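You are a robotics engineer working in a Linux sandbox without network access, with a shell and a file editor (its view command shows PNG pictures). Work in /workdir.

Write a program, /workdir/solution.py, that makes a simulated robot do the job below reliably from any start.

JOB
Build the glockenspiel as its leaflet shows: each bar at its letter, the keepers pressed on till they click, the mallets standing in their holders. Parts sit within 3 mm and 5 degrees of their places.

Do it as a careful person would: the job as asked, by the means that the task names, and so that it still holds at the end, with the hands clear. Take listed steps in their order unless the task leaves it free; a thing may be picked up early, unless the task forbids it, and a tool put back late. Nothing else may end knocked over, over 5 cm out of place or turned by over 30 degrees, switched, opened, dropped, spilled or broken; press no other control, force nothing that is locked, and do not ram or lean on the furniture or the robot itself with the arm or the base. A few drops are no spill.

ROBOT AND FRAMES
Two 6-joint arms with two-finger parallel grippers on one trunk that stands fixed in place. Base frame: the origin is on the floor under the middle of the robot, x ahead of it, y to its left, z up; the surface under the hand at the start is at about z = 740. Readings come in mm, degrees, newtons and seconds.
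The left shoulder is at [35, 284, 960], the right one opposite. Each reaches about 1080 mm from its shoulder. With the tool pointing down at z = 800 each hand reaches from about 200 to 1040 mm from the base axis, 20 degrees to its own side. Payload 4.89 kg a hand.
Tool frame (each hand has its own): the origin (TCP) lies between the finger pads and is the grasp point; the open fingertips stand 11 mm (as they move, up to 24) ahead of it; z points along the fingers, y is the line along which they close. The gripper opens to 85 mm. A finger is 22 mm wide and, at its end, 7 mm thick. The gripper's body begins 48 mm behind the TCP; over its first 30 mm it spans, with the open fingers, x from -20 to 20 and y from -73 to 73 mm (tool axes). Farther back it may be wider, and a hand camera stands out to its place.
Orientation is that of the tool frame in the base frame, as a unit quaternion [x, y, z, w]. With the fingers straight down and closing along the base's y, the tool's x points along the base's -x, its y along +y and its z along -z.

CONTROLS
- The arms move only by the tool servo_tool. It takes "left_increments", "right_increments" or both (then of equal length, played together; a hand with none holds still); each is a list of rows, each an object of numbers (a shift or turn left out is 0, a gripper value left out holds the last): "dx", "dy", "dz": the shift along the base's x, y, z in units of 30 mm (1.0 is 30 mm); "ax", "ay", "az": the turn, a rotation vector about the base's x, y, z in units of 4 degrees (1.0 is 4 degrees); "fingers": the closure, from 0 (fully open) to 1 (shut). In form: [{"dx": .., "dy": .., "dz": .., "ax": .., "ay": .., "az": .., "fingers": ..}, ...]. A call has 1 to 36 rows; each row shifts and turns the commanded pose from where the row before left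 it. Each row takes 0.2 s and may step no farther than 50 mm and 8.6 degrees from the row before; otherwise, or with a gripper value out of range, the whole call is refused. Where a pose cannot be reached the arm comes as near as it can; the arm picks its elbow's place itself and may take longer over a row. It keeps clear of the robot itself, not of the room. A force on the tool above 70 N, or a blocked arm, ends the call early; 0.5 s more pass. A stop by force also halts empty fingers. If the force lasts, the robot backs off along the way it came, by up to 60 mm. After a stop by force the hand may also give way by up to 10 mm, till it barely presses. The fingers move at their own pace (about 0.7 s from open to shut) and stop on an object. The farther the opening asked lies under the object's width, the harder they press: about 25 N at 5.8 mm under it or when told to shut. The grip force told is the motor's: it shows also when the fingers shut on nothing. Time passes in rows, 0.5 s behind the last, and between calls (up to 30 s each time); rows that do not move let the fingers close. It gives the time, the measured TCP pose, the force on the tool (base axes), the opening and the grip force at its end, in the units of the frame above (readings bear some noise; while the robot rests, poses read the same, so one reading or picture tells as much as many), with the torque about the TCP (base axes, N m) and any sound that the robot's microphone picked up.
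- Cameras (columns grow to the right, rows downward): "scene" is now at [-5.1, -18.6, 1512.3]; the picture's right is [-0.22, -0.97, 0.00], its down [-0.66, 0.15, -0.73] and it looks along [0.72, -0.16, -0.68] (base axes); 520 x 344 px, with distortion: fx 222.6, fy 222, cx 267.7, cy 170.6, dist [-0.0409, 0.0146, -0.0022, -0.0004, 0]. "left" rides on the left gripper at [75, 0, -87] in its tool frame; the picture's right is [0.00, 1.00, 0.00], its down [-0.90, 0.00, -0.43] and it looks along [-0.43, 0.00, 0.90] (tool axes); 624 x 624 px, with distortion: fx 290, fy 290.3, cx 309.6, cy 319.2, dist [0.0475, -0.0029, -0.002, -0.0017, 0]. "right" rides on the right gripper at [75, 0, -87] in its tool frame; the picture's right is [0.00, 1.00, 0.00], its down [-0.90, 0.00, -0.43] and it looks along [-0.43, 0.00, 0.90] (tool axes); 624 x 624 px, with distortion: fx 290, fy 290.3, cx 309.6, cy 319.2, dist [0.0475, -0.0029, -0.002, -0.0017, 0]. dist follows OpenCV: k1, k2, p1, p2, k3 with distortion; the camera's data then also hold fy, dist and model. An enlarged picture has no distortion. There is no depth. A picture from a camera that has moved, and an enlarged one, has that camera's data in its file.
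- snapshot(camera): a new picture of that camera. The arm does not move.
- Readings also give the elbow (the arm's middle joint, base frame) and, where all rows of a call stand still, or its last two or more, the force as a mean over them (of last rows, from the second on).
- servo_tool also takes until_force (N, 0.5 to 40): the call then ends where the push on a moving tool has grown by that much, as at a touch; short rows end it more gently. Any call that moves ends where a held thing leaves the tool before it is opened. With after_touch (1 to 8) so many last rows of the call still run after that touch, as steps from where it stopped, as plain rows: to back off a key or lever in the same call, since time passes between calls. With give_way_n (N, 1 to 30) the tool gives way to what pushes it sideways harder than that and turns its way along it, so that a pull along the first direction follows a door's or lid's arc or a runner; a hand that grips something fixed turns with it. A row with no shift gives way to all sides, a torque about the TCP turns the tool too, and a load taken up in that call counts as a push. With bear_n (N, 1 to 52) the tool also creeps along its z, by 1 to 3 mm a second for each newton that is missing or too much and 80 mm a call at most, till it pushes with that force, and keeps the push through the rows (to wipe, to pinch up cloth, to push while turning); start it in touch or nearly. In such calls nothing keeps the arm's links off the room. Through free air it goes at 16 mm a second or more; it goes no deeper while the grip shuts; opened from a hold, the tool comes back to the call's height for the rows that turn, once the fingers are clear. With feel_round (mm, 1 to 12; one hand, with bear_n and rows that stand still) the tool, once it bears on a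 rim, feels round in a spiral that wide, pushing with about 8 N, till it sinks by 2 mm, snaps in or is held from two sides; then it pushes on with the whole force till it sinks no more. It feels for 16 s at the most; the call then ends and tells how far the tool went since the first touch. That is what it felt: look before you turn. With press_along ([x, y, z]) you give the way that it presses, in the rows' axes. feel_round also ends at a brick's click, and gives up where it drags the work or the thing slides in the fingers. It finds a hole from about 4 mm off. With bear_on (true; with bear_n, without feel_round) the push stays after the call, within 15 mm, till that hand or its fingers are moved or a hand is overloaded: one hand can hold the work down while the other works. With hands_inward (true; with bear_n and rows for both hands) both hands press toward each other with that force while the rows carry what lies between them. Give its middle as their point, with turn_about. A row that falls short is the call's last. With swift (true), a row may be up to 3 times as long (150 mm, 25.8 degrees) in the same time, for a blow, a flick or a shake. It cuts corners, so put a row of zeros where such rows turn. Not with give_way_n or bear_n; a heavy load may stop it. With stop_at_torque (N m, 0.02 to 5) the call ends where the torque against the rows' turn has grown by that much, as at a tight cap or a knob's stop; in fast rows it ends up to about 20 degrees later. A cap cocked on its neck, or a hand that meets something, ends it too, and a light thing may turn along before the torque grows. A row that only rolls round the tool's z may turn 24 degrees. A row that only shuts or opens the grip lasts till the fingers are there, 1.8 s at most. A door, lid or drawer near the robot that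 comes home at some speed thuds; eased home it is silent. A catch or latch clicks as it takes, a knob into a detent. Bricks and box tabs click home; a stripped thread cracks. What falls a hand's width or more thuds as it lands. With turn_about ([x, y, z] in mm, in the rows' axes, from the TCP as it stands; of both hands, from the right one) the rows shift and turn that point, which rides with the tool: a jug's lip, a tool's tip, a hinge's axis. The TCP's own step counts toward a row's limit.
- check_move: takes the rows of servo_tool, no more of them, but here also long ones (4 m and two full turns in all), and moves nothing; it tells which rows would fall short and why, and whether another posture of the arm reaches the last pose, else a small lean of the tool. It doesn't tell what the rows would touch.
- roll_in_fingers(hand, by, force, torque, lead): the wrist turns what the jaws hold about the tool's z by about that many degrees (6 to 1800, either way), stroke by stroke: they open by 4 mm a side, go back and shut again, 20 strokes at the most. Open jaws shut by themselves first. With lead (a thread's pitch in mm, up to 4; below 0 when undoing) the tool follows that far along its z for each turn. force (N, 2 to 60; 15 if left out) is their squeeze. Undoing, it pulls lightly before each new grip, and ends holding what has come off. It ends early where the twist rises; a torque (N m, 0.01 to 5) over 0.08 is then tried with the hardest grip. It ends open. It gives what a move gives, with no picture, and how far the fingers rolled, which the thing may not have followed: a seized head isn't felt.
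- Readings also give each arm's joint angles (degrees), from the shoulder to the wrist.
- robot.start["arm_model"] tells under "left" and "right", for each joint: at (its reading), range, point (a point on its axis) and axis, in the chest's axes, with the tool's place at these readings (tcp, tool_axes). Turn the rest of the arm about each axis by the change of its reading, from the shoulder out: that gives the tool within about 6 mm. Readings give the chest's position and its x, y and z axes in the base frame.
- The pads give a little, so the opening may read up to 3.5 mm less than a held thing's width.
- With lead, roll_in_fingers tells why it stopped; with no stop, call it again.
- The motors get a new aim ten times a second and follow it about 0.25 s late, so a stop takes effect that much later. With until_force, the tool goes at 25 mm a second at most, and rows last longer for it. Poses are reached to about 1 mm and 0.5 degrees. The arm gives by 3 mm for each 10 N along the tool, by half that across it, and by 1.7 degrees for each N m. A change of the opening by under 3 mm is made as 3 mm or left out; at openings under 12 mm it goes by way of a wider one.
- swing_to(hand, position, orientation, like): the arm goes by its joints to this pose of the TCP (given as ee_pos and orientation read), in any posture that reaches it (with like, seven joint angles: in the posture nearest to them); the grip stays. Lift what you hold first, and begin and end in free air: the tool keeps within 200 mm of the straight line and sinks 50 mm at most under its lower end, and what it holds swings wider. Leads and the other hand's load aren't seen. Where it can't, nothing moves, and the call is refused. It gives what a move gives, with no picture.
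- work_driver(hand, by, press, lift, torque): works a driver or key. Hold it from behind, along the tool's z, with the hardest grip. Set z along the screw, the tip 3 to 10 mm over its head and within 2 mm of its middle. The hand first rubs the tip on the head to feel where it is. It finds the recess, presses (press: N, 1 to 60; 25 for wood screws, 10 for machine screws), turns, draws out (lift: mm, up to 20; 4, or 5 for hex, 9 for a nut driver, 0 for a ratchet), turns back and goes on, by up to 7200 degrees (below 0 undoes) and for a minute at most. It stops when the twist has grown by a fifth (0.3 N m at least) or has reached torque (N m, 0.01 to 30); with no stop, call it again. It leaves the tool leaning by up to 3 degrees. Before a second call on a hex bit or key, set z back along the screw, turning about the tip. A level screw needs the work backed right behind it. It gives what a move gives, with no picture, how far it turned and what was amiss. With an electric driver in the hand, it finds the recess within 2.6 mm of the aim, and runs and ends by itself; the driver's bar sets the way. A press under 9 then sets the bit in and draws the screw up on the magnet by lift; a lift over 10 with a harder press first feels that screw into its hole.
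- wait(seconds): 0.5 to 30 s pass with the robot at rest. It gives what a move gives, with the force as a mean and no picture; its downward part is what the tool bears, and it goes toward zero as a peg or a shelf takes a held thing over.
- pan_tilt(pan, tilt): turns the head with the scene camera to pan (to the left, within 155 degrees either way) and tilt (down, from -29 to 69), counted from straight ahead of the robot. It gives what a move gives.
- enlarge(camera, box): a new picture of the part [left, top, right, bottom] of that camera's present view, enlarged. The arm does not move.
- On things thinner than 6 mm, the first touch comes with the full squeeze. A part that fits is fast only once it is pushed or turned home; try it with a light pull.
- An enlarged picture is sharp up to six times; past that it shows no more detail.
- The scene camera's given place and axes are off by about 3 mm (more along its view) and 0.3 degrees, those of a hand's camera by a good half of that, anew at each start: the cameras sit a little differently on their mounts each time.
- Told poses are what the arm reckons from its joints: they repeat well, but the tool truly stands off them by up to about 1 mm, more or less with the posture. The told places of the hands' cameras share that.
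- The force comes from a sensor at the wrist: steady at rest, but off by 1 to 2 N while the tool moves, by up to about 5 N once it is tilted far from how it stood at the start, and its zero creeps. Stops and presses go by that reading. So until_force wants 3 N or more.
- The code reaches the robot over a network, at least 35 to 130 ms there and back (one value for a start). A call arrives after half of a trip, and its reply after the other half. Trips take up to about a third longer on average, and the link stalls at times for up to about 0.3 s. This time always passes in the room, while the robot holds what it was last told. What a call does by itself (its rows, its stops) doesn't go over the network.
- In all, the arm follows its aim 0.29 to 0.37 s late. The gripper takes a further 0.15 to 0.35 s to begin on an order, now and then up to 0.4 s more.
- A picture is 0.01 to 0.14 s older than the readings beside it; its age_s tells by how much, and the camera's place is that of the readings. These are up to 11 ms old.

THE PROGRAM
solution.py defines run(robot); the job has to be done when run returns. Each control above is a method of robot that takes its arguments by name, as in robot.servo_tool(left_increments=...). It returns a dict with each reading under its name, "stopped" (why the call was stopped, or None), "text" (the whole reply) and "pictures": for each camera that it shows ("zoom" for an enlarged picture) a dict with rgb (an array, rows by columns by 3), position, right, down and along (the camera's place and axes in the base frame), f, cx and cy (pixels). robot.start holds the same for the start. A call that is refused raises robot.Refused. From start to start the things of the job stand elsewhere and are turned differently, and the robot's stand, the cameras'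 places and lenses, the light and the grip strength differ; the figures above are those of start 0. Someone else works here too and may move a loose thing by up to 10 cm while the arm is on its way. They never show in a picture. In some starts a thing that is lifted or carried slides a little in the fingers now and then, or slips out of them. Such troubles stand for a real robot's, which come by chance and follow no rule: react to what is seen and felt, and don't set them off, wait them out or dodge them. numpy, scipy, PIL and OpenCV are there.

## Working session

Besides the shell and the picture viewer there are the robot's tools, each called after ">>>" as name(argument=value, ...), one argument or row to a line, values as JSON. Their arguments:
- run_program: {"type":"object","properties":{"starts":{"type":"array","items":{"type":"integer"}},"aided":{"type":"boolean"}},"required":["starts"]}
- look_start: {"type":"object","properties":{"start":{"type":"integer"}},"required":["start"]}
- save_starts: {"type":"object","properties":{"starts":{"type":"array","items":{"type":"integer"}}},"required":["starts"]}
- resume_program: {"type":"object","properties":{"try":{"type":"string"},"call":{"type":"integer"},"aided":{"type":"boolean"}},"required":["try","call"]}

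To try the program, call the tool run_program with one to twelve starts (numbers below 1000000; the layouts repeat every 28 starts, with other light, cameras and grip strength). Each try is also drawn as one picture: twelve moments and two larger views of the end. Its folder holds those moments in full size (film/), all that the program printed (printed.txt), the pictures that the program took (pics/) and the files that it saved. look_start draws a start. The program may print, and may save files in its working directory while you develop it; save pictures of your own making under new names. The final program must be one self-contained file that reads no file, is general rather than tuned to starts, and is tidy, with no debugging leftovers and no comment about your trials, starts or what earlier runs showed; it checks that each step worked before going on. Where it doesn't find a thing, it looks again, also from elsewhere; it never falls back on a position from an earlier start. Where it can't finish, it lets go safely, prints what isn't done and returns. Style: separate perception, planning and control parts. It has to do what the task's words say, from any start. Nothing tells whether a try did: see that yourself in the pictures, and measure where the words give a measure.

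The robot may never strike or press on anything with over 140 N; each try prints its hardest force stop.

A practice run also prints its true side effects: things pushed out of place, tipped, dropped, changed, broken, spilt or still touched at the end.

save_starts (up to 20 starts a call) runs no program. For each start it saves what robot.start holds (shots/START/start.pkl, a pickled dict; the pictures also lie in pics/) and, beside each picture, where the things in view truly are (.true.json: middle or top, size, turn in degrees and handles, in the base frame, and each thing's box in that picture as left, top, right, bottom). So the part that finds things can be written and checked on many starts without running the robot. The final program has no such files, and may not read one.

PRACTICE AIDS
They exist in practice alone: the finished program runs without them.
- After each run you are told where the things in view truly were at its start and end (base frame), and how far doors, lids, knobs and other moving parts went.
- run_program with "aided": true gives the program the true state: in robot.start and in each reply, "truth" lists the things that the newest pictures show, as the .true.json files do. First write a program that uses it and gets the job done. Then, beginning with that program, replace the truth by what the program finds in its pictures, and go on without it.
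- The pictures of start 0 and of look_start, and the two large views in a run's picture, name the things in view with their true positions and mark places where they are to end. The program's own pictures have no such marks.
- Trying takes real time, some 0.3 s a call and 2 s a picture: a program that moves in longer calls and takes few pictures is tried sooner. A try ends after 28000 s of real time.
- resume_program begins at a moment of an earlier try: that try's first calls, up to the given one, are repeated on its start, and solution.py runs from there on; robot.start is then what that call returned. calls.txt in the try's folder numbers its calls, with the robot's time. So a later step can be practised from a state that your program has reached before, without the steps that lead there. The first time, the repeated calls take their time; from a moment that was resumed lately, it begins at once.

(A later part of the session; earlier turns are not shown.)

View /workdir/v/a.png

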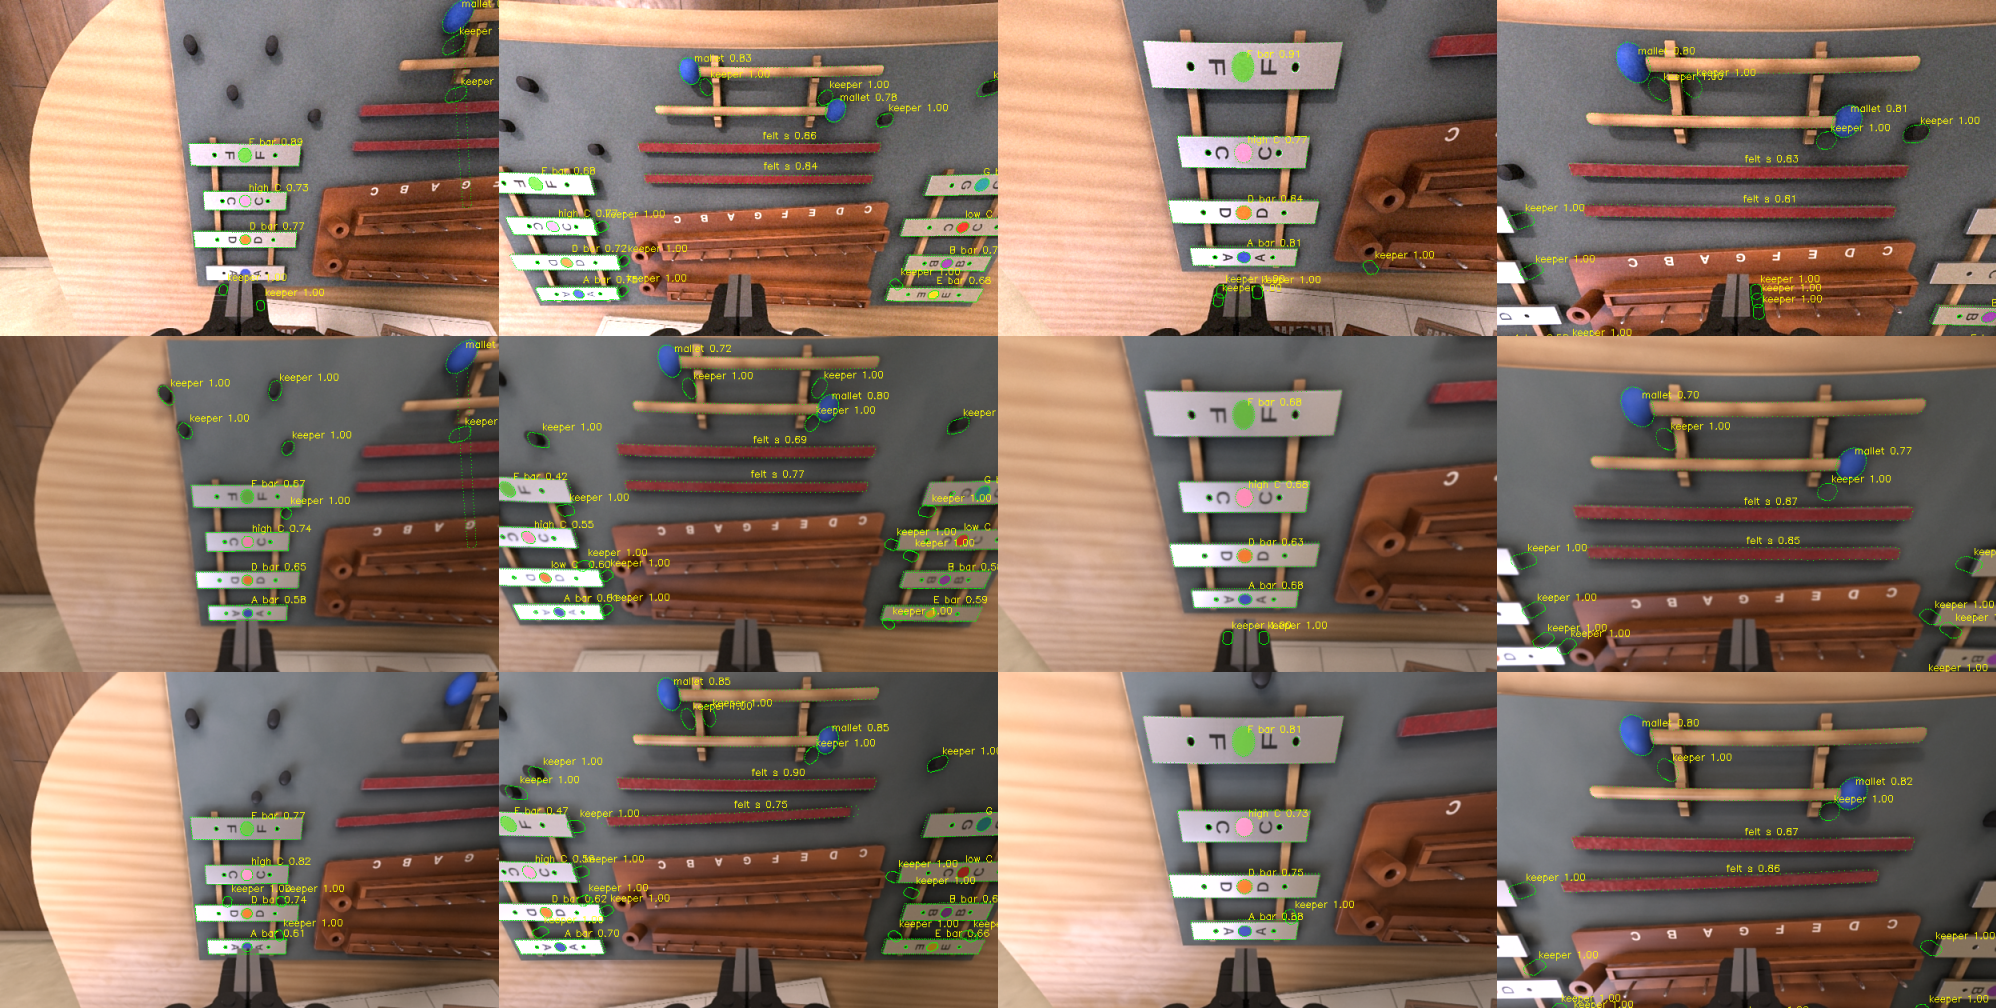

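```bash
cd /workdir && ls && wc -l src/* && cat src/a_base.py src/b_kit.py
```

```text
ba1.py
cols.py
dev.py
e1.py
e2.py
e3.py
lib0.py
lib1.py
m2.py
m3.py
m4.py
m5.py
main.py
mk.py
pics
reach.py
runs
shots
solution.py
src
start0
t1.py
t2.py
tools.py
v
   68 src/a_base.py
   66 src/b_kit.py
  177 src/c_see.py
  148 src/d_find.py
   45 src/e_plan.py
   88 src/f_move.py
  592 total
"""Builds the glockenspiel of the leaflet: felts, bars, keepers, mallets.

Units are mm, degrees and newtons. A pose is a 4 x 4 matrix in the base frame.
A hand's pose is that of its shut fingertips; unturned, the fingers point down
and close along y, and the camera rides on the -x side.
"""
import itertools
from dataclasses import dataclass

import cv2
import numpy as np
from scipy import ndimage
from scipy.optimize import least_squares
from scipy.spatial.transform import Rotation


class Trouble(Exception):
    """A step did not go as planned."""


# =============================================================================
# Geometry
# =============================================================================
def pose(xyz=(0, 0, 0), yaw=0.0, pitch=0.0, roll=0.0):
    result = np.eye(4)
    result[:3, :3] = Rotation.from_euler("ZXY", [yaw, roll, pitch], degrees=True).as_matrix()
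    result[:3, 3] = xyz
    return result


def angles(where):
    """Yaw, pitch and roll of a pose."""
    yaw, roll, pitch = Rotation.from_matrix(where[:3, :3]).as_euler("ZXY", degrees=True)
    return np.array([yaw, pitch, roll])


def nudged(where, change):
    """The pose after a shift along and a turn about its own axes."""
    step = np.eye(4)
    step[:3, :3] = Rotation.from_rotvec(change[3:], degrees=True).as_matrix()
    step[:3, 3] = change[:3]
    return where @ step


def shifted(where, shift):
    return pose(shift) @ where


def raised(where, height):
    return shifted(where, (0, 0, height))


def place(where, points):
    return np.asarray(points, float) @ where[:3, :3].T + where[:3, 3]


def difference(start, end):
    """Shift and rotation vector, in base axes, from one pose to another."""
    turn = Rotation.from_matrix(end[:3, :3] @ start[:3, :3].T).as_rotvec(degrees=True)
    return end[:3, 3] - start[:3, 3], turn


def lattice(xs, ys, zs=(0.0,)):
    return np.stack(np.meshgrid(xs, ys, zs, indexing="ij"), -1).astype(float)


inverse = np.linalg.inv
length = np.linalg.norm


def box(half_x, half_y, half_z):
    return lattice((-half_x, half_x), (-half_y, half_y), (-half_z, half_z)).reshape(-1, 3)


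def ring(radius, z, x=0.0):
    turn = np.linspace(0, 2 * np.pi, 48, endpoint=False)
    return np.stack([x + radius * np.cos(turn), radius * np.sin(turn), np.full(48, z)], 1)


# =============================================================================
# The robot's hand
# =============================================================================
FINGERTIP = 23.6
FULL_GAP = 85.0
SERVO_SHIFT, SERVO_TURN = 1.0, 0.5
TCP_IN_HAND = pose((0, 0, FINGERTIP), pitch=180)


# =============================================================================
# The kit. The frame's origin lies on its plate amid the pins; its x points
# away from the letters and its y towards the low C. Felts and bars lie along
# their own x; keepers and mallets stand along their own z.
# =============================================================================
@dataclass(frozen=True, eq=False)
class Kind:
    """A sort of part: `solids` are convex point sets, `marks` flat figures on it."""
    family: str
    name: str
    width: float
    solids: tuple
    marks: tuple = ()


NOTES = ("low C", "D", "E", "F", "G", "A", "B", "high C")
DOT_HUES = np.array([2, 24, 48, 105, 175, 228, 295, 342])
BAR_LENGTHS = 160 * 2 ** (-np.array([0, 2, 4, 5, 7, 9, 11, 12]) / 24)
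HOLE_OFFSETS = 0.276 * BAR_LENGTHS
STATIONS = 133.0 - 38.0 * np.arange(8)
LETTERS = np.array([[-88.74, 133.78, 0], [-86.60, 95.68, 0], [-84.54, 57.91, 0],
                    [-81.59, 20.08, 0], [-80.55, -18.48, 0], [-78.73, -56.61, 0],
                    [-76.23, -94.31, 0], [-74.15, -132.09, 0]])
ROUGH_PLATE_HEIGHT = 761.0
TABLE_Z, MAT_Z, RACK_Z, CHANNEL_Z, FELT_Z, HOLDER_Z, PIN_Z = -21.0, -13.0, -5.0, 19.0, 29.0, 30.0, 43.0

FELT = Kind("felt", "felt strip", 10, (box(150, 5, 5),))
BARS = tuple(Kind("bar", f"{note} bar", 25, (box(span / 2, 12.5, 2.5),),
                  (ring(8, 2.5), ring(2.5, 2.5, -hole), ring(2.5, 2.5, hole), box(span / 2, 12.5, 0) + [0, 0, 2.5]))
             for note, span, hole in zip(NOTES, BAR_LENGTHS, HOLE_OFFSETS))
KEEPER = Kind("keeper", "keeper", 13, (np.vstack([ring(6.5, -7), ring(6.5, 5), ring(4.5, 7)]),))
MALLET = Kind("mallet", "mallet", 8,
              (np.vstack([ring(11 * np.cos(a), 11 * np.sin(a)) for a in np.radians(np.arange(-85, 90, 10))]),
               np.vstack([ring(4, -11), ring(4, -206), ring(3, -207)])))


@dataclass(eq=False)
class Part:
    """A part as it was seen; `support` is the share of its outline that the picture bears out."""
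    kind: Kind
    pose: np.ndarray
    support: float = 1.0

    @property
    def middle(self):
        return self.pose[:3, 3]
```

```bash
cd /workdir && cat src/c_see.py
```

```text
# =============================================================================
# Perception
# =============================================================================
class Picture:
    """A hand camera's picture; `mount` corrects its told pose and `gains` its colours."""

    def __init__(self, data, mount=np.zeros(6), gains=np.ones(3)):
        self.rgb = (np.asarray(data["rgb"])[..., :3] * gains).astype(np.float32)
        self.told = np.eye(4)
        axes = np.array([data["right"], data["down"], data["along"]], float).T
        self.told[:3, :3] = Rotation.from_matrix(axes).as_matrix()
        self.told[:3, 3] = data["position"]
        self.camera = nudged(self.told, mount)
        self.focal = np.array([data["f"], data.get("fy", data["f"])], float)
        self.middle = np.array([data["cx"], data["cy"]], float) - 0.5
        self.distortion = np.array(data.get("dist", np.zeros(5)), float)

    @property
    def eye(self):
        return self.camera[:3, 3]

    def pixels(self, points):
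        local = place(inverse(self.camera), points)
        depth = np.maximum(local[..., 2], 1e-3)
        x, y = np.clip(local[..., 0] / depth, -2, 2), np.clip(local[..., 1] / depth, -2, 2)
        k1, k2, p1, p2, k3 = self.distortion
        r2 = x * x + y * y
        gain = 1 + r2 * (k1 + r2 * (k2 + r2 * k3))
        bent = np.stack([x * gain + 2 * p1 * x * y + p2 * (r2 + 2 * x * x),
                         y * gain + 2 * p2 * x * y + p1 * (r2 + 2 * y * y)], -1)
        return bent * self.focal + self.middle

    def shows(self, points):
        pixels = self.pixels(points)
        return np.all((pixels > 1) & (pixels < np.array(self.rgb.shape[1::-1]) - 2), -1)

    def colours(self, points):
        """The colours at a 2-D array of points; black outside the picture."""
        pixels = self.pixels(points).astype(np.float32)
        return np.maximum(cv2.remap(self.rgb, pixels, None, cv2.INTER_CUBIC), 0)

    def at_height(self, points, z):
        """Where the lines of sight through these points meet a level plane."""
        rays = np.asarray(points, float) - self.eye
        return self.eye + rays * ((z - self.eye[2]) / rays[..., 2])[..., None]


class Plan:
    """A picture redrawn as seen from above on the x-y plane of a pose."""

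    def __init__(self, picture, plane, half_x, half_y, cell):
        self.plane, self.cell = plane, cell
        self.corner = -np.array([half_x, half_y], float)
        grid = lattice(np.arange(-half_x, half_x + 1e-6, cell), np.arange(-half_y, half_y + 1e-6, cell))
        self.points = place(plane, grid[:, :, 0])
        self.rgb = picture.colours(self.points)
        self.seen = picture.shows(self.points)

    def point(self, index):
        return place(self.plane, [*(self.corner + np.asarray(index) * self.cell), 0])

    def blobs(self, mask, least, most):
        """Middle, long side, short side, heading and cells of each patch with an area in this range."""
        count, labels, stats, middles = cv2.connectedComponentsWithStats((mask & self.seen).astype(np.uint8))
        for label in range(1, count):
            if least <= stats[label, cv2.CC_STAT_AREA] * self.cell ** 2 <= most:
                cells = np.nonzero(labels == label)
                spread, axes = np.linalg.eigh(np.cov(cells))
                short, long = np.sqrt(12 * np.maximum(spread, 0)) * self.cell
                along = self.plane[:3, :2] @ axes[:, 1]
                heading = np.degrees(np.arctan2(along[1], along[0]))
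                yield self.point(middles[label][::-1]), long, short, heading, cells


def tints(rgb):
    """Red and blue against green, as logarithms: the same in light and shade."""
    logs = np.log(rgb + 6)
    return logs[..., 0] - logs[..., 1], logs[..., 2] - logs[..., 1]


def is_brown(rgb):
    red, blue = tints(rgb)
    return (red > 0.3) & (blue < -0.1)


def search_frame(picture):
    """The frame's rough pose, from its row of eight pale letters on brown wood."""
    centre = picture.at_height(place(picture.camera, [0, 0, 100]), ROUGH_PLATE_HEIGHT)
    plan = Plan(picture, pose(centre), 350, 400, 1.0)
    green = cv2.GaussianBlur(plan.rgb[..., 1], (0, 0), 1.0)
    ground = cv2.morphologyEx(green, cv2.MORPH_OPEN, np.ones((15, 15)))
    brown = cv2.blur(is_brown(plan.rgb).astype(np.float32), (19, 19))
    for contrast in (1.7, 1.45, 2.1):
        pale = (green > contrast * ground + 8) & (brown > 0.45)
        marks = np.array([b[0] for b in plan.blobs(pale, 15, 170) if b[1] < 19 and b[2] > 4]).reshape(-1, 3)
        row = LETTERS[0] - LETTERS[-1]
        for first, last in itertools.permutations(marks, 2):
            span = first - last
            if abs(length(span) - length(row)) > 15:
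                continue
            expected = last + np.outer(np.linspace(0, 1, 8), span)
            if (length(expected[:, None] - marks, axis=2).min(1) < 4).sum() < 8:
                continue
            frame = pose(yaw=np.degrees(np.arctan2(span[1], span[0]) - np.arctan2(row[1], row[0])))
            frame = shifted(frame, (first + last) / 2 - place(frame, LETTERS[[0, -1]].mean(0)))
            sides = [is_brown(Plan(picture, frame @ pose((x, 0, 0)), 6, 120, 3).rgb).mean() for x in (-55, -110)]
            if sides[0] > sides[1] + 0.2:
                return frame
    return None


def read_letters(picture, frame):
    """The middles of the letters that show whole near their places: (number, point) pairs."""
    found = []
    for number, letter in enumerate(LETTERS):
        middle = place(frame, letter)
        for reach in (12.0, 7.5, 7.5):
            plan = Plan(picture, shifted(frame, middle - frame[:3, 3]), reach, reach, 0.3)
            green = plan.rgb[..., 1]
            ground, ink = np.percentile(green, (35, 97))
            weight = np.clip((green - ground) / max(ink - ground, 1) - 0.25, 0, 0.6)
            if not plan.seen.all() or ink < 1.3 * ground + 8:
                break
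            middle = plan.point(ndimage.center_of_mass(weight))
        else:
            rim = np.ones(green.shape, bool)
            rim[3:-3, 3:-3] = False
            clean = is_brown(plan.rgb[rim]).mean() > 0.9 and (weight[rim] > 0.15).mean() < 0.02
            if clean and 18 < (weight > 0.25).sum() * plan.cell ** 2 < 85:
                found.append((number, middle))
    return found


def sight_misses(camera, told, seen, points):
    """By how many mm the lines of sight from `told` through `seen` miss these points, were the camera at `camera`."""
    rays = place(inverse(told), seen)
    rays /= length(rays, axis=-1, keepdims=True)
    return np.cross(rays, place(inverse(camera), points))


def track_frame(picture, frame):
    """The frame's pose as this picture shows it, or None if too few letters show."""
    letters = read_letters(picture, frame)
    if len(letters) < 3:
        return None
    numbers, seen = map(np.array, zip(*letters))
    spread = np.array([3, 3, 0.7, 0.1, 0.01, 1.0])

    def misses(change):
        points = place(nudged(frame, change), LETTERS[numbers])
        return np.r_[sight_misses(picture.camera, picture.camera, seen, points).ravel() / 0.15, change / spread]

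    fit = least_squares(misses, np.zeros(6), loss="soft_l1", x_scale=spread)
    if np.median(length(fit.fun[:-6].reshape(-1, 3), axis=1)) > 4:
        return None
    tracked = nudged(frame, fit.x)
    return pose(tracked[:3, 3], angles(tracked)[0])


def calibrate(pictures, frame):
    """The camera's mounting error and the frame's pose, from the letters in several views."""
    views = [(picture, *map(np.array, zip(*letters))) for picture in pictures
             if len(letters := read_letters(picture, frame)) >= 3]
    if len(views) < 3:
        raise Trouble("too few views of the letters")
    spread = np.array([1.5, 1.5, 3, 0.2, 0.2, 0.2, 30, 30, 30, 10])

    def misses(guess):
        moved = frame @ pose(guess[6:9], guess[9])
        parts = [sight_misses(nudged(picture.told, guess[:6]), picture.camera, seen,
                              place(moved, LETTERS[numbers])).ravel() / 0.6 for picture, numbers, seen in views]
        return np.concatenate([*parts, guess / spread])

    guess = least_squares(misses, np.zeros(10), loss="soft_l1", x_scale=spread).x
    return guess[:6], frame @ pose(guess[6:9], guess[9])
```

```bash
cd /workdir && cat src/d_find.py src/e_plan.py src/f_move.py
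```

```text
MAT_GREY = 70.0


def colour_gains(picture, frame):
    """Gains that make the mat in front of the frame a plain grey."""
    plan = Plan(picture, frame @ pose((-150, 0, MAT_Z)), 50, 150, 2.0)
    red, _ = tints(plan.rgb)
    return MAT_GREY / np.median(plan.rgb[plan.seen & (red < np.percentile(red[plan.seen], 50))], axis=0)


def outline(picture, kind, where):
    """Points along the part's outline in its own axes, with the outline's direction at each."""
    points, directions = [], []
    for cloud in kind.solids + kind.marks:
        local = place(inverse(picture.camera) @ where, cloud)
        flat = local[:, :2] / np.maximum(local[:, 2:], 5)
        corners = cloud[cv2.convexHull(flat.astype(np.float32) * 1000, returnPoints=False)[:, 0]]
        corners = np.vstack([corners, corners[:1]])
        sides = np.diff(corners, axis=0)
        along = np.r_[0, np.cumsum(length(sides, axis=1))]
        count = int(np.clip(along[-1] / 1.2, 16, 110))
        stops = (np.arange(count) + 0.5) * along[-1] / count
        side = np.searchsorted(along, stops) - 1
        direction = sides[side] / length(sides[side], axis=1, keepdims=True)
        points.append(corners[side] + direction * (stops - along[side])[:, None])
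        directions.append(direction)
    return np.vstack(points), np.vstack(directions)


def nearest_edges(picture, points, directions, reach):
    """For each point, the edge across its direction: pixel, normal, pixels per mm, and strength."""
    pixels = picture.pixels(points)
    tangents = picture.pixels(points + 0.1 * directions) - pixels
    tangents /= np.maximum(length(tangents, axis=1, keepdims=True), 1e-9)
    normals = tangents[:, ::-1] * [1, -1]
    scale = picture.focal[0] / np.maximum(place(inverse(picture.camera), points)[:, 2], 5)
    step = np.maximum(reach * scale / 16, 0.3)
    offsets = np.arange(-20, 21)
    across = pixels[:, None] + normals[:, None] * (step[:, None] * offsets)[..., None]
    profile = sum(cv2.remap(picture.rgb, (across + aside * tangents[:, None]).astype(np.float32), None,
                            cv2.INTER_LINEAR) for aside in (-1.5, 0, 1.5)) / 3
    slope = length(ndimage.gaussian_filter1d(profile, 1.5, axis=1, order=1), axis=2)
    contrast = slope * 4 / (ndimage.gaussian_filter1d(length(profile, axis=2), 3, axis=1) + 15)
    peaks = (slope >= np.roll(slope, 1, 1)) & (slope >= np.roll(slope, -1, 1)) & (np.abs(offsets) < 18)
    best = np.argmax(np.sqrt(contrast) * peaks * np.exp(-0.5 * (offsets / 11) ** 2), axis=1).clip(1, 39)
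    index = np.arange(len(points))
    before, at, after = (slope[index, best + k] for k in (-1, 0, 1))
    offset = offsets[best] + np.clip(0.5 * (after - before) / np.maximum(2 * at - before - after, 1e-6), -0.5, 0.5)
    strength = np.clip(contrast[index, best] / 0.15, 0, 1) * picture.shows(points)
    return pixels + normals * (offset * step)[:, None], normals, scale, strength


def fit_part(picture, kind, guess, spread, reach=4.0):
    """Moves the part's outline onto the picture's edges; `spread` says how far off the guess may be."""
    change, spread = np.zeros(6), np.asarray(spread, float)
    for reach in np.geomspace(reach, 0.6, 6):
        where = nudged(guess, change)
        points, directions = outline(picture, kind, where)
        edges, normals, scale, strength = nearest_edges(picture, place(where, points),
                                                        directions @ where[:3, :3].T, reach)

        def misses(trial):
            return np.sum((picture.pixels(place(nudged(guess, trial), points)) - edges) * normals, 1) / scale

        slopes = np.stack([misses(change + 0.01 * axis) - misses(change) for axis in np.eye(6)], 1) / 0.01
        tolerance = max(0.25 * reach, 0.4 / np.median(scale))
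        for _ in range(4):
            miss = misses(change)
            weight = strength / (tolerance ** 2 + miss ** 2) / 2
            change = change - np.linalg.solve(slopes.T * weight @ slopes + np.diag(spread ** -2),
                                              slopes.T @ (weight * miss) + change / spread ** 2)
    on_edge = strength * np.exp(-0.5 * (misses(change) / tolerance) ** 2)
    return Part(kind, nudged(guess, change), on_edge.mean())


def best_fit(picture, kind, guesses, spread, reach=4.0):
    return max((fit_part(picture, kind, guess, spread, reach) for guess in guesses), key=lambda part: part.support)


def strip_heading(picture, middle, radii, half_width):
    """The direction in which a strip of this width runs from the point."""
    headings = np.arange(0, 360, 1.0)
    grid = lattice(radii, np.array([-1, 1]).repeat(2) * half_width + [-2.5, 2, -2, 2.5]).reshape(-1, 3)
    colours = picture.colours(np.stack([place(pose(middle, heading), grid) for heading in headings]))
    logs = np.log(colours + 10).reshape(len(headings), -1, 4, 3)
    edges = np.minimum(length(logs[:, :, 0] - logs[:, :, 1], axis=2), length(logs[:, :, 2] - logs[:, :, 3], axis=2))
    return headings[np.argmax(ndimage.gaussian_filter1d(np.minimum(edges, 0.8).mean(1), 1, mode="wrap"))]


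def find_felts(picture, plan, plate):
    red, blue = tints(plan.rgb)
    for middle, long, short, heading, _ in plan.blobs((red > 0.6) & (red + blue > 0.7), 1200, 9000):
        if long > 230 and short < 25:
            guesses = [pose(picture.at_height(middle, plate + z + 5), heading) for z in (MAT_Z, CHANNEL_Z)]
            yield best_fit(picture, FELT, guesses, (8, 3, 8, 3, 3, 2), 6.0)


def find_bars(picture, plan, plate):
    red, blue = tints(plan.rgb)
    dots = []
    for strength in (0.75, 0.5, 0.3, 0.18):
        for middle, long, short, _, cells in plan.blobs(np.hypot(red, blue) > strength, 120, 420):
            if long < 1.35 * short and len(cells[0]) * plan.cell ** 2 > 0.95 * long * short \
                    and all(length(middle - dot) > 10 for dot, _ in dots):
                dots.append((middle, np.median(plan.rgb[cells], axis=0)))
    for middle, colour in dots:
        hue = cv2.cvtColor(np.float32([[colour]]), cv2.COLOR_RGB2HSV)[0, 0, 0]
        off = np.abs((DOT_HUES - hue + 180) % 360 - 180)
        heading = strip_heading(picture, middle, np.arange(-52, 53, 4), 12.5)
        guesses = [pose(picture.at_height(middle, plate + z + 5) - [0, 0, 2.5], heading)
                   for z in (RACK_Z, MAT_Z, FELT_Z)]
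        fits = [best_fit(picture, BARS[note], guesses, (3, 3, 8, 2, 4, 3)) for note in np.flatnonzero(off < off.min() + 12)]
        yield max(fits, key=lambda part: part.support)


def find_keepers(picture, plan, plate):
    bright = cv2.GaussianBlur(plan.rgb.max(2), (0, 0), 0.7 / plan.cell)
    ground = cv2.morphologyEx(bright, cv2.MORPH_CLOSE, np.ones((int(24 / plan.cell),) * 2))
    dark = (bright < 0.68 * ground) & (bright < 0.9 * MAT_GREY) & (np.hypot(*tints(plan.rgb)) < 0.45)
    dark = cv2.morphologyEx(dark.astype(np.uint8), cv2.MORPH_OPEN, np.ones((int(6 / plan.cell),) * 2)) > 0
    for middle, long, short, _, _ in plan.blobs(dark, 75, 480):
        if long < 32 and short > 8:
            yield Part(KEEPER, pose(picture.at_height(middle, plate + MAT_Z + 7)))


def find_mallets(picture, plan, plate):
    red, blue = tints(plan.rgb)
    for middle, long, short, _, _ in plan.blobs((blue > 0.4) & (red < 0.1), 290, 1000):
        if long < 1.8 * short:
            ball = picture.at_height(middle, plate + MAT_Z + 13)
            heading = strip_heading(picture, ball, np.arange(20, 195, 4), 4) + 180
            yield best_fit(picture, MALLET, [pose(ball, heading, pitch) for pitch in (90, 88)], (6, 3, 3, 2, 3, 0.01))


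FINDERS = {"felt": find_felts, "bar": find_bars, "keeper": find_keepers, "mallet": find_mallets}


def find_parts(picture, frame, families=tuple(FINDERS)):
    """The parts of these families that the picture shows on or around the board."""
    plate = frame[2, 3]
    centre = picture.at_height(place(picture.camera, [0, 0, 100]), plate - 3)
    half = min(length(centre - picture.eye) * picture.rgb.shape[1] / picture.focal[0], 480)
    plan = Plan(picture, pose(centre), half, half, max(half / 480, 0.3))
    local = place(inverse(frame), plan.points)
    plan.seen &= (local[..., 0] > -330) & (local[..., 0] < 135) & (np.abs(local[..., 1]) < 520)
    return [part for family in families for part in FINDERS[family](picture, plan, plate) if part.support > 0.35]


# =============================================================================
# Planning
# =============================================================================
class Reach:
    """Tells how far an arm is from being stretched out."""

    def __init__(self, model, chest):
        points, axes = np.array(model["point"], float), np.array(model["axis"], float)
        sideways = axes[1] / length(axes[1])
        flat = points - np.outer(points @ sideways, sideways)
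        self.base = points[0] + chest
        self.links = length(flat[3] - flat[1]) + length(flat[4] - flat[3])
        self.offset = (points[5] - points[0]) @ sideways
        self.forearm_to_wrist = length(flat[6] - flat[5] - axes[6] * ((flat[6] - flat[5]) @ axes[6]))
        self.wrist_to_tip = abs((np.array(model["tcp"]) - points[5]) @ axes[6]) + FINGERTIP

    def spare(self, hand):
        up = hand[:3, 2]
        wrist = hand[:3, 3] + up * self.wrist_to_tip - self.base
        heading = np.arctan2(wrist[1], wrist[0]) - np.arcsin(np.clip(self.offset / length(wrist[:2]), -1, 1))
        ahead = np.array([np.cos(heading), np.sin(heading), 0])
        link = np.cross([-ahead[1], ahead[0], 0], up)
        end = wrist - self.forearm_to_wrist * link / length(link)
        return self.links - np.hypot(end @ ahead, end[2])

    def drawn_in(self, hand, margin=4.0):
        """The pose, moved towards the arm's base if it is out of reach."""
        for _ in range(3):
            inward = (self.base - hand[:3, 3]) * [1, 1, 0]
            hand = shifted(hand, inward / length(inward) * max(0.0, margin - self.spare(hand)))
        return hand


def viewpoint(reach, point, distance, yaw=0.0, pitch=0.0, roll=0.0):
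    """The hand pose whose camera shows the point clear of the fingers, leaning back if it must."""
    upright = pose((0, 0, 0), yaw, pitch, roll) @ pose((75 - 0.14 * distance, 0, distance - 111))
    inward = reach.base - point
    heading = np.degrees(np.arctan2(inward[1], inward[0]))
    for lean in range(0, 41, 4):
        hand = pose(point, heading, lean) @ pose(yaw=-heading) @ upright
        if reach.spare(hand) > 12:
            break
    return hand


# =============================================================================
# Control
# =============================================================================
class Hand:
    """One arm with its gripper and camera."""

    def __init__(self, robot, side):
        self.robot, self.side = robot, side
        self.reading = robot.start
        self.reach = Reach(robot.start["arm_model"][side], np.array(robot.start["chest position"]))
        self.mount = np.zeros(6)

    @property
    def pose(self):
        tcp = pose(self.reading[f"{self.side}_ee_pos"])
        tcp[:3, :3] = Rotation.from_quat(self.reading[f"{self.side}_orientation"]).as_matrix()
        return tcp @ inverse(TCP_IN_HAND)

    @property
    def gap(self):
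        return self.reading[f"{self.side}_finger_gap"]

    @property
    def force(self):
        return np.array(self.reading[f"{self.side}_ft_force"])

    def look(self):
        return Picture(self.robot.snapshot(camera=self.side)["pictures"][self.side], self.mount)

    def play(self, rows, **options):
        """Runs rows in as many calls as they need; tells whether a force stopped them."""
        for first in range(0, len(rows), 36):
            self.reading = self.robot.servo_tool(**{f"{self.side}_increments": rows[first:first + 36]}, **options)
            if self.reading["stopped"]:
                return True
        return False

    def rows_through(self, poses):
        tcps = [where @ TCP_IN_HAND for where in (self.pose, *poses)]
        return [row(*difference(a, b)) for a, b in zip(tcps, tcps[1:])]

    def move(self, *targets, gap=None, pace=30.0):
        """Glides through free air to each of these poses in turn."""
        path, start = [], self.pose
        for target in targets:
            path += glide(start, target, pace)
            start = target
        rows = self.rows_through([self.reach.drawn_in(where) for where in path])
        if gap is not None:
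            rows[0]["fingers"] = 1 - gap / FULL_GAP
        if self.play(rows) or length(self.pose[:3, 3] - self.reach.drawn_in(start)[:3, 3]) > 6:
            raise Trouble(f"the {self.side} hand was held up")

    def travel(self, target, height, gap=None, pace=30.0):
        """Goes up to this height, across, and down to the target."""
        start = self.pose
        corners = [raised(end, height - end[2, 3]) for end in (start, target) if end[2, 3] < height - 2]
        self.move(*corners, target, gap=gap, pace=pace)

    def settle(self, target):
        """Takes out what is left of the way to the target, in the servo's smallest steps."""
        for _ in range(4):
            shift, turn = difference(self.pose @ TCP_IN_HAND, target @ TCP_IN_HAND)
            shift = np.round(shift / SERVO_SHIFT) * SERVO_SHIFT * (np.abs(shift) > 0.6 * SERVO_SHIFT)
            turn = np.round(turn / SERVO_TURN) * SERVO_TURN * (np.abs(turn) > 0.6 * SERVO_TURN)
            if not (shift.any() or turn.any()):
                return
            self.play([row(shift, turn), {}])

    def set_gap(self, gap):
        self.play([{"fingers": 1 - gap / FULL_GAP}])


def row(shift, turn=(0, 0, 0)):
    values = [*np.divide(shift, 30), *np.divide(turn, 4)]
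    return {name: float(value) for name, value in zip(("dx", "dy", "dz", "ax", "ay", "az"), values)}


def glide(start, end, pace):
    """Poses along a straight way, one for each row, slow at both ends."""
    turn = angles(end) - angles(start)
    shift = end[:3, 3] - start[:3, 3]
    tcp_way = length(shift) + np.radians(np.abs(turn).sum()) * FINGERTIP
    count = int(np.ceil(max(tcp_way / pace, np.abs(turn).sum() / 5.0, 1)))
    shares = (1 - np.cos(np.pi * np.arange(1, count + 1) / count)) / 2
    return [pose(start[:3, 3] + share * shift, *(angles(start) + share * turn)) for share in shares]
```

```bash
cd /workdir && cat mk.py dev.py tools.py e1.py t2.py; cat reach.py
```

```text
import sys,glob
parts=[open(f).read() for f in sorted(glob.glob('/workdir/src/[a-z]_*.py'))]
open('/workdir/main.py','w').write(''.join(parts))
if len(sys.argv)>1: parts.append('\n\n'+open('/workdir/dev.py').read()+'\n'+open(sys.argv[1]).read())
open('/workdir/solution.py','w').write(''.join(parts))
import pickle
np.set_printoptions(precision=2,suppress=True,linewidth=200)
def show(p): return np.r_[p[:3,3],angles(p)]
def said(h,tag=''):
    t=h.reading['text'].split('\n')
    extra=[l for l in t if not l.startswith(('t:','left','right_','chest','head','right joints'))]
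    print(tag,show(h.pose),'F',h.force,'T',h.reading[h.side+'_ft_torque'],'gap',h.gap,extra)
def truth(h,*names):
    for t in h.reading.get('truth',[]):
        if any(n in t['name'] for n in names): print('   T',t['name'],t['centre'],t['yaw'],t['tilt'],t['foot_top_z'])
import pickle, json, numpy as np, cv2, glob, os
from PIL import Image
def montage(imgs, cols, path, scale=1.0):
    imgs=[cv2.resize(np.ascontiguousarray(i),None,fx=scale,fy=scale,interpolation=cv2.INTER_AREA if scale<1 else cv2.INTER_CUBIC) for i in imgs]
    h=max(i.shape[0] for i in imgs); w=max(i.shape[1] for i in imgs)
    rows=(len(imgs)+cols-1)//cols
    M=np.zeros((rows*h,cols*w,3),np.uint8)
    for k,i in enumerate(imgs):
        if i.ndim==2: i=np.dstack([i]*3)
        M[k//cols*h:k//cols*h+i.shape[0],k%cols*w:k%cols*w+i.shape[1]]=i
    Image.fromarray(M).save(path)
def start(s): return pickle.load(open(f'shots/{s}/start.pkl','rb'))
def truth(s):
    out={}
    for c in ('scene','left','right'):
        for t in json.load(open(f'shots/{s}/pics/000_{c}.true.json'))['things']:
            out[(t['name'],tuple(t['centre']))]=t
    return list(out.values())
def loadpic(run,n):
    f=glob.glob(f'{run}/pics/{n:03d}_*.png')[0] if isinstance(n,int) else f'{run}/pics/{n}.png'
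    d=json.load(open(f[:-4]+'.json')); d['rgb']=np.array(Image.open(f))[:,:,:3]
    return d
def proj(p,X):
    X=np.asarray(X,float); d=X-np.array(p['position'])
    z=d@np.array(p['along']); x=d@np.array(p['right'])/z; y=d@np.array(p['down'])/z
    if 'dist' in p:
        k1,k2,p1,p2,k3=p['dist']; r2=x*x+y*y; g=1+k1*r2+k2*r2*r2+k3*r2**3
        x,y=x*g+2*p1*x*y+p2*(r2+2*x*x), y*g+p1*(r2+2*y*y)+2*p2*x*y
    return np.stack([p['f']*x+p['cx'],p.get('fy',p['f'])*y+p['cy']],-1)-0.5
def ortho(p,x0,x1,y0,y1,z,s=4):
    xs=np.arange(x1,x0,-1/s); ys=np.arange(y1,y0,-1/s)
    X=np.stack(np.broadcast_arrays(xs[:,None],ys[None,:],z),-1)
    uv=proj(p,X).astype(np.float32)
    return cv2.remap(p['rgb'],uv[...,0],uv[...,1],cv2.INTER_CUBIC)
def ray(p,uv):
    uv=np.asarray(uv,float)+0.5
    x=(uv[...,0]-p['cx'])/p['f']; y=(uv[...,1]-p['cy'])/p.get('fy',p['f'])
    if 'dist' in p:
        q=cv2.undistortPoints(np.stack([x,y],-1).reshape(-1,1,2),np.eye(3),np.array(p['dist'],float)).reshape(x.shape+(2,)); x,y=q[...,0],q[...,1]
    d=x[...,None]*np.array(p['right'])+y[...,None]*np.array(p['down'])+np.array(p['along'])
    return d/np.linalg.norm(d,axis=-1,keepdims=True)
def onplane(p,uv,z):
    d=ray(p,uv); o=np.array(p['position']); return o+d*((z-o[2])/d[...,2])[...,None]
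def tri(pairs):
    A=np.zeros((3,3)); b=np.zeros(3)
    for p,uv in pairs:
        d=ray(p,uv); M=np.eye(3)-np.outer(d,d); A+=M; b+=M@np.array(p['position'])
    X=np.linalg.solve(A,b)
    return X,[round(float(np.linalg.norm(np.cross(ray(p,uv),X-np.array(p['position'])))),2) for p,uv in pairs]
def grid(o,x1,y1,s,step=10,org=(0,0)):
    o=o.copy()
    for x in np.arange(np.floor((x1-org[0])/step)*step,x1-org[0]-o.shape[0]/s,-step):
        r=int(round((x1-org[0]-x)*s)); o[r:r+1,::4]=(0,255,255); cv2.putText(o,'%g'%x,(0,r-2),0,0.4,(255,255,0),1)
    for y in np.arange(np.floor((y1-org[1])/step)*step,y1-org[1]-o.shape[1]/s,-step):
        c=int(round((y1-org[1]-y)*s)); o[::4,c:c+1]=(0,255,255); cv2.putText(o,'%g'%y,(c+2,10),0,0.4,(255,255,0),1)
    return o
np.set_printoptions(precision=2,suppress=True,linewidth=200)
def run(robot):
    H={s:Hand(robot,s) for s in ('right','left')}
    r,l=H['right'],H['left']
    l.move(pose((480,480,1020)),gap=0)
    r.move(viewpoint(r.reach,(830,-160,760),340),gap=0)
    frame=search_frame(r.look())
    out={}
    for h,side in ((r,-1),(l,1)):
        pics=[]
        mid=place(frame,(-80,40*side,0))
        for d,y,p,ro in ((210,0,0,0),(210,80,0,0),(210,0,-32,0),(210,0,-10,-25*side),(210,-80,0,0)):
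            h.move(viewpoint(h.reach,mid,d,y,p,ro)); pics.append(h.look())
        h.mount,frame=calibrate(pics,frame); print(h.mount,show(frame),[len(read_letters(p,frame)) for p in pics])
        spot=pose(place(frame,(-82,38*side,6)),0)
        h.travel(spot,860)
        e=difference(h.pose,spot); h.settle(spot); print('   settle',*e,*difference(h.pose,spot))
        h.play([{'dz':-0.5/30}]*24,until_force=4); print('   plate by touch - vision %.2f'%(h.pose[2,3]-frame[2,3]),h.force)
        h.move(raised(spot,100))
        for y in ((-305,-20) if side<0 else (270,)):
            h.move(viewpoint(h.reach,place(frame,(-90,y,0)),320)); h.look()
        for pt,d,y,p in (((-190,240*side-18,0),200,0,0),((-40,287*side-18,0),230,0,-10)):
            h.move(viewpoint(h.reach,place(frame,pt),d,y,p)); h.look()
        if side<0:
            h.move(viewpoint(h.reach,place(frame,(-160,-18,0)),220)); h.look()
            if frame[0,3]<900 and frame[1,3]<-230:
                spot=pose(place(frame,(-72,0,8)))
                h.travel(spot,860)
                for f in (8,14,22):
                    h.play([{'dx':0.5/30}]*20,until_force=f); said(h,'push')
                h.move(spot); h.move(viewpoint(h.reach,mid,210)); print(show(track_frame(h.look(),frame))-show(frame))
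        h.move(pose((480,480*side,1020)))
        out[h.side]=(h.mount,frame)
    pickle.dump(out,open('cal.pkl','wb'))
from tools import *
import main as m, time,sys
def draw(p,parts,s=1):
    im=cv2.resize(np.clip(p.rgb,0,255).astype(np.uint8),None,fx=s,fy=s,interpolation=cv2.INTER_CUBIC)
    for q in parts:
        pts,_=m.outline(p,q.kind,q.pose)
        for u in (p.pixels(m.place(q.pose,pts))+.5)*s-.5: cv2.circle(im,(int(round(u[0])),int(round(u[1]))),0,(0,255,0),-1)
        u=(p.pixels(q.middle)*s).astype(int); cv2.putText(im,'%s %.2f'%(q.kind.name[:6],q.support),(int(u[0])+5,int(u[1])-12),0,0.4,(255,255,0),1)
    return im
if __name__=='__main__':
  ims=[]
  for run in ('011_start8','013_start5','013_start18'):
    cal=None
    fs=sorted(glob.glob(f'runs/{run}/pics/*right.png'))
    P=[loadpic('runs/'+run,os.path.basename(f)[:-4]) for f in fs]
    fr=m.search_frame(m.Picture(P[1])); n=8 if run.startswith('011') else 7
    mount,fr=m.calibrate([m.Picture(p) for p in P[2:n]],fr); g=m.colour_gains(m.Picture(P[1],mount),fr); print(run,g)
    for d in P[n:n+2]+P[n+3:n+5]:
        p=m.Picture(d,mount,g); t=time.time(); parts=m.find_parts(p,fr); print('  %.2f s'%(time.time()-t))
        for q in parts:
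            if q.kind.family!='keeper' and run.startswith('011'): print('     ',q.kind.name,q.middle,m.angles(q.pose),round(q.support,2))
        ims.append(draw(p,parts)[:420])
  montage(ims,4,'v/a.png',0.8)
from tools import *
from scipy.spatial.transform import Rotation as R
DOWN=R.from_quat([0,1,0,0])
def ori(yaw=0,pitch=0,roll=0):
    return (R.from_euler('ZXY',[yaw,roll,pitch],degrees=True)*DOWN).as_matrix()
def spare(hand,tip,M):
    s=1 if hand=='left' else -1
    base=np.array([60,420*s,960.]); z=M[:,2]
    W=np.array(tip)-z*(242+24.3)-base
    r=np.hypot(W[0],W[1]); a=np.arctan2(W[1],W[0])+s*np.arcsin(133.3/r)
    f=np.array([np.cos(a),np.sin(a),0]); n=np.array([-np.sin(a),np.cos(a),0])
    w=np.cross(z,n); w/=np.linalg.norm(w)
    P=W-100*w
    return 817-np.hypot(P@f,P[2])
if __name__=='__main__':
    print(np.cross([0,0,-1],[0,1,0]))
    LEN=160*2**(-np.array([0,2,4,5,7,9,11,12])/24)
    slots={0:(66,287),1:(123,-287),2:(180,287),3:(9,-287),4:(9,287),5:(180,-287),6:(123,287),7:(66,-287)}
    for rx in (763,813):
      for ry in (-264,-214,-164,-114,-64):
        O=np.array([rx+128.5,ry+18]); out=[]
        for k in range(8):
            best=[]
            for h in ('left','right'):
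              for yaw in (90,-90):
                for p in (0,-10,-15,-20,-25):
                  for r in (0,5,-5,10,-10,15,-15):
                    z=752.5+11*abs(np.sin(np.radians(p)))
                    m=min(spare(h,[rx+slots[k][0],ry+slots[k][1],z],ori(yaw,p,r)),spare(h,[rx+slots[k][0],ry+slots[k][1],z+60],ori(yaw,p,r)),spare(h,[O[0],O[1]+133-38*k,z+34],ori(0,p,r)),spare(h,[O[0],O[1]+133-38*k,z+64],ori(0,p,r)))
                    best.append((max(0,12-m)*10+abs(p)*0.3+abs(r),h[0],yaw,p,r,round(m)))
            out.append(min(best)[1:])
        print(rx,ry,' '.join('%s%+d/%d/%d:%d'%o for o in out))
    print('felts')
    for rx in (763,813):
      for ry in (-264,-214,-164,-114,-64):
        O=np.array([rx+128.5,ry+18]); out=[]
        for dx in (49,-49):
          for off in (0,-38,-76):
            best=[]
            for h in ('left','right'):
              for yaw in (90,-90):
                for p in (0,-10,-15,-20,-25):
                  for r in (0,5,-5,10,-10,15,-15,20,-20):
                    m=min(spare(h,[O[0]+dx,O[1]+off,785+z],ori(yaw,p,r)) for z in (0,35))
                    best.append((max(0,12-m)*10+abs(p)*0.8+abs(r),h[0],yaw,p,r,round(m)))
            out.append(min(best)[1:])
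        print(rx,ry,' '.join('%s%+d/%d/%d:%d'%o for o in out))
    print('keepers')
    for rx in (763,813):
      for ry in (-264,-214,-164,-114,-64):
        O=np.array([rx+128.5,ry+18]); out=[]
        for k in range(8):
            best=[]
            for h in ('left','right'):
              for yaw in (0,15,-15,30,-30):
                for p in (0,-10,-15,-20,-25,-30):
                    m=min(spare(h,[O[0]+.276*LEN[k],O[1]+133-38*k,800+z],ori(yaw,p,0)) for z in (0,25))
                    best.append((max(0,12-m)*10+abs(p)+abs(yaw)*.1,h[0],yaw,p,round(m)))
            out.append(min(best)[1:])
        print(rx,ry,' '.join('%s%+d/%d:%d'%o for o in out))
```

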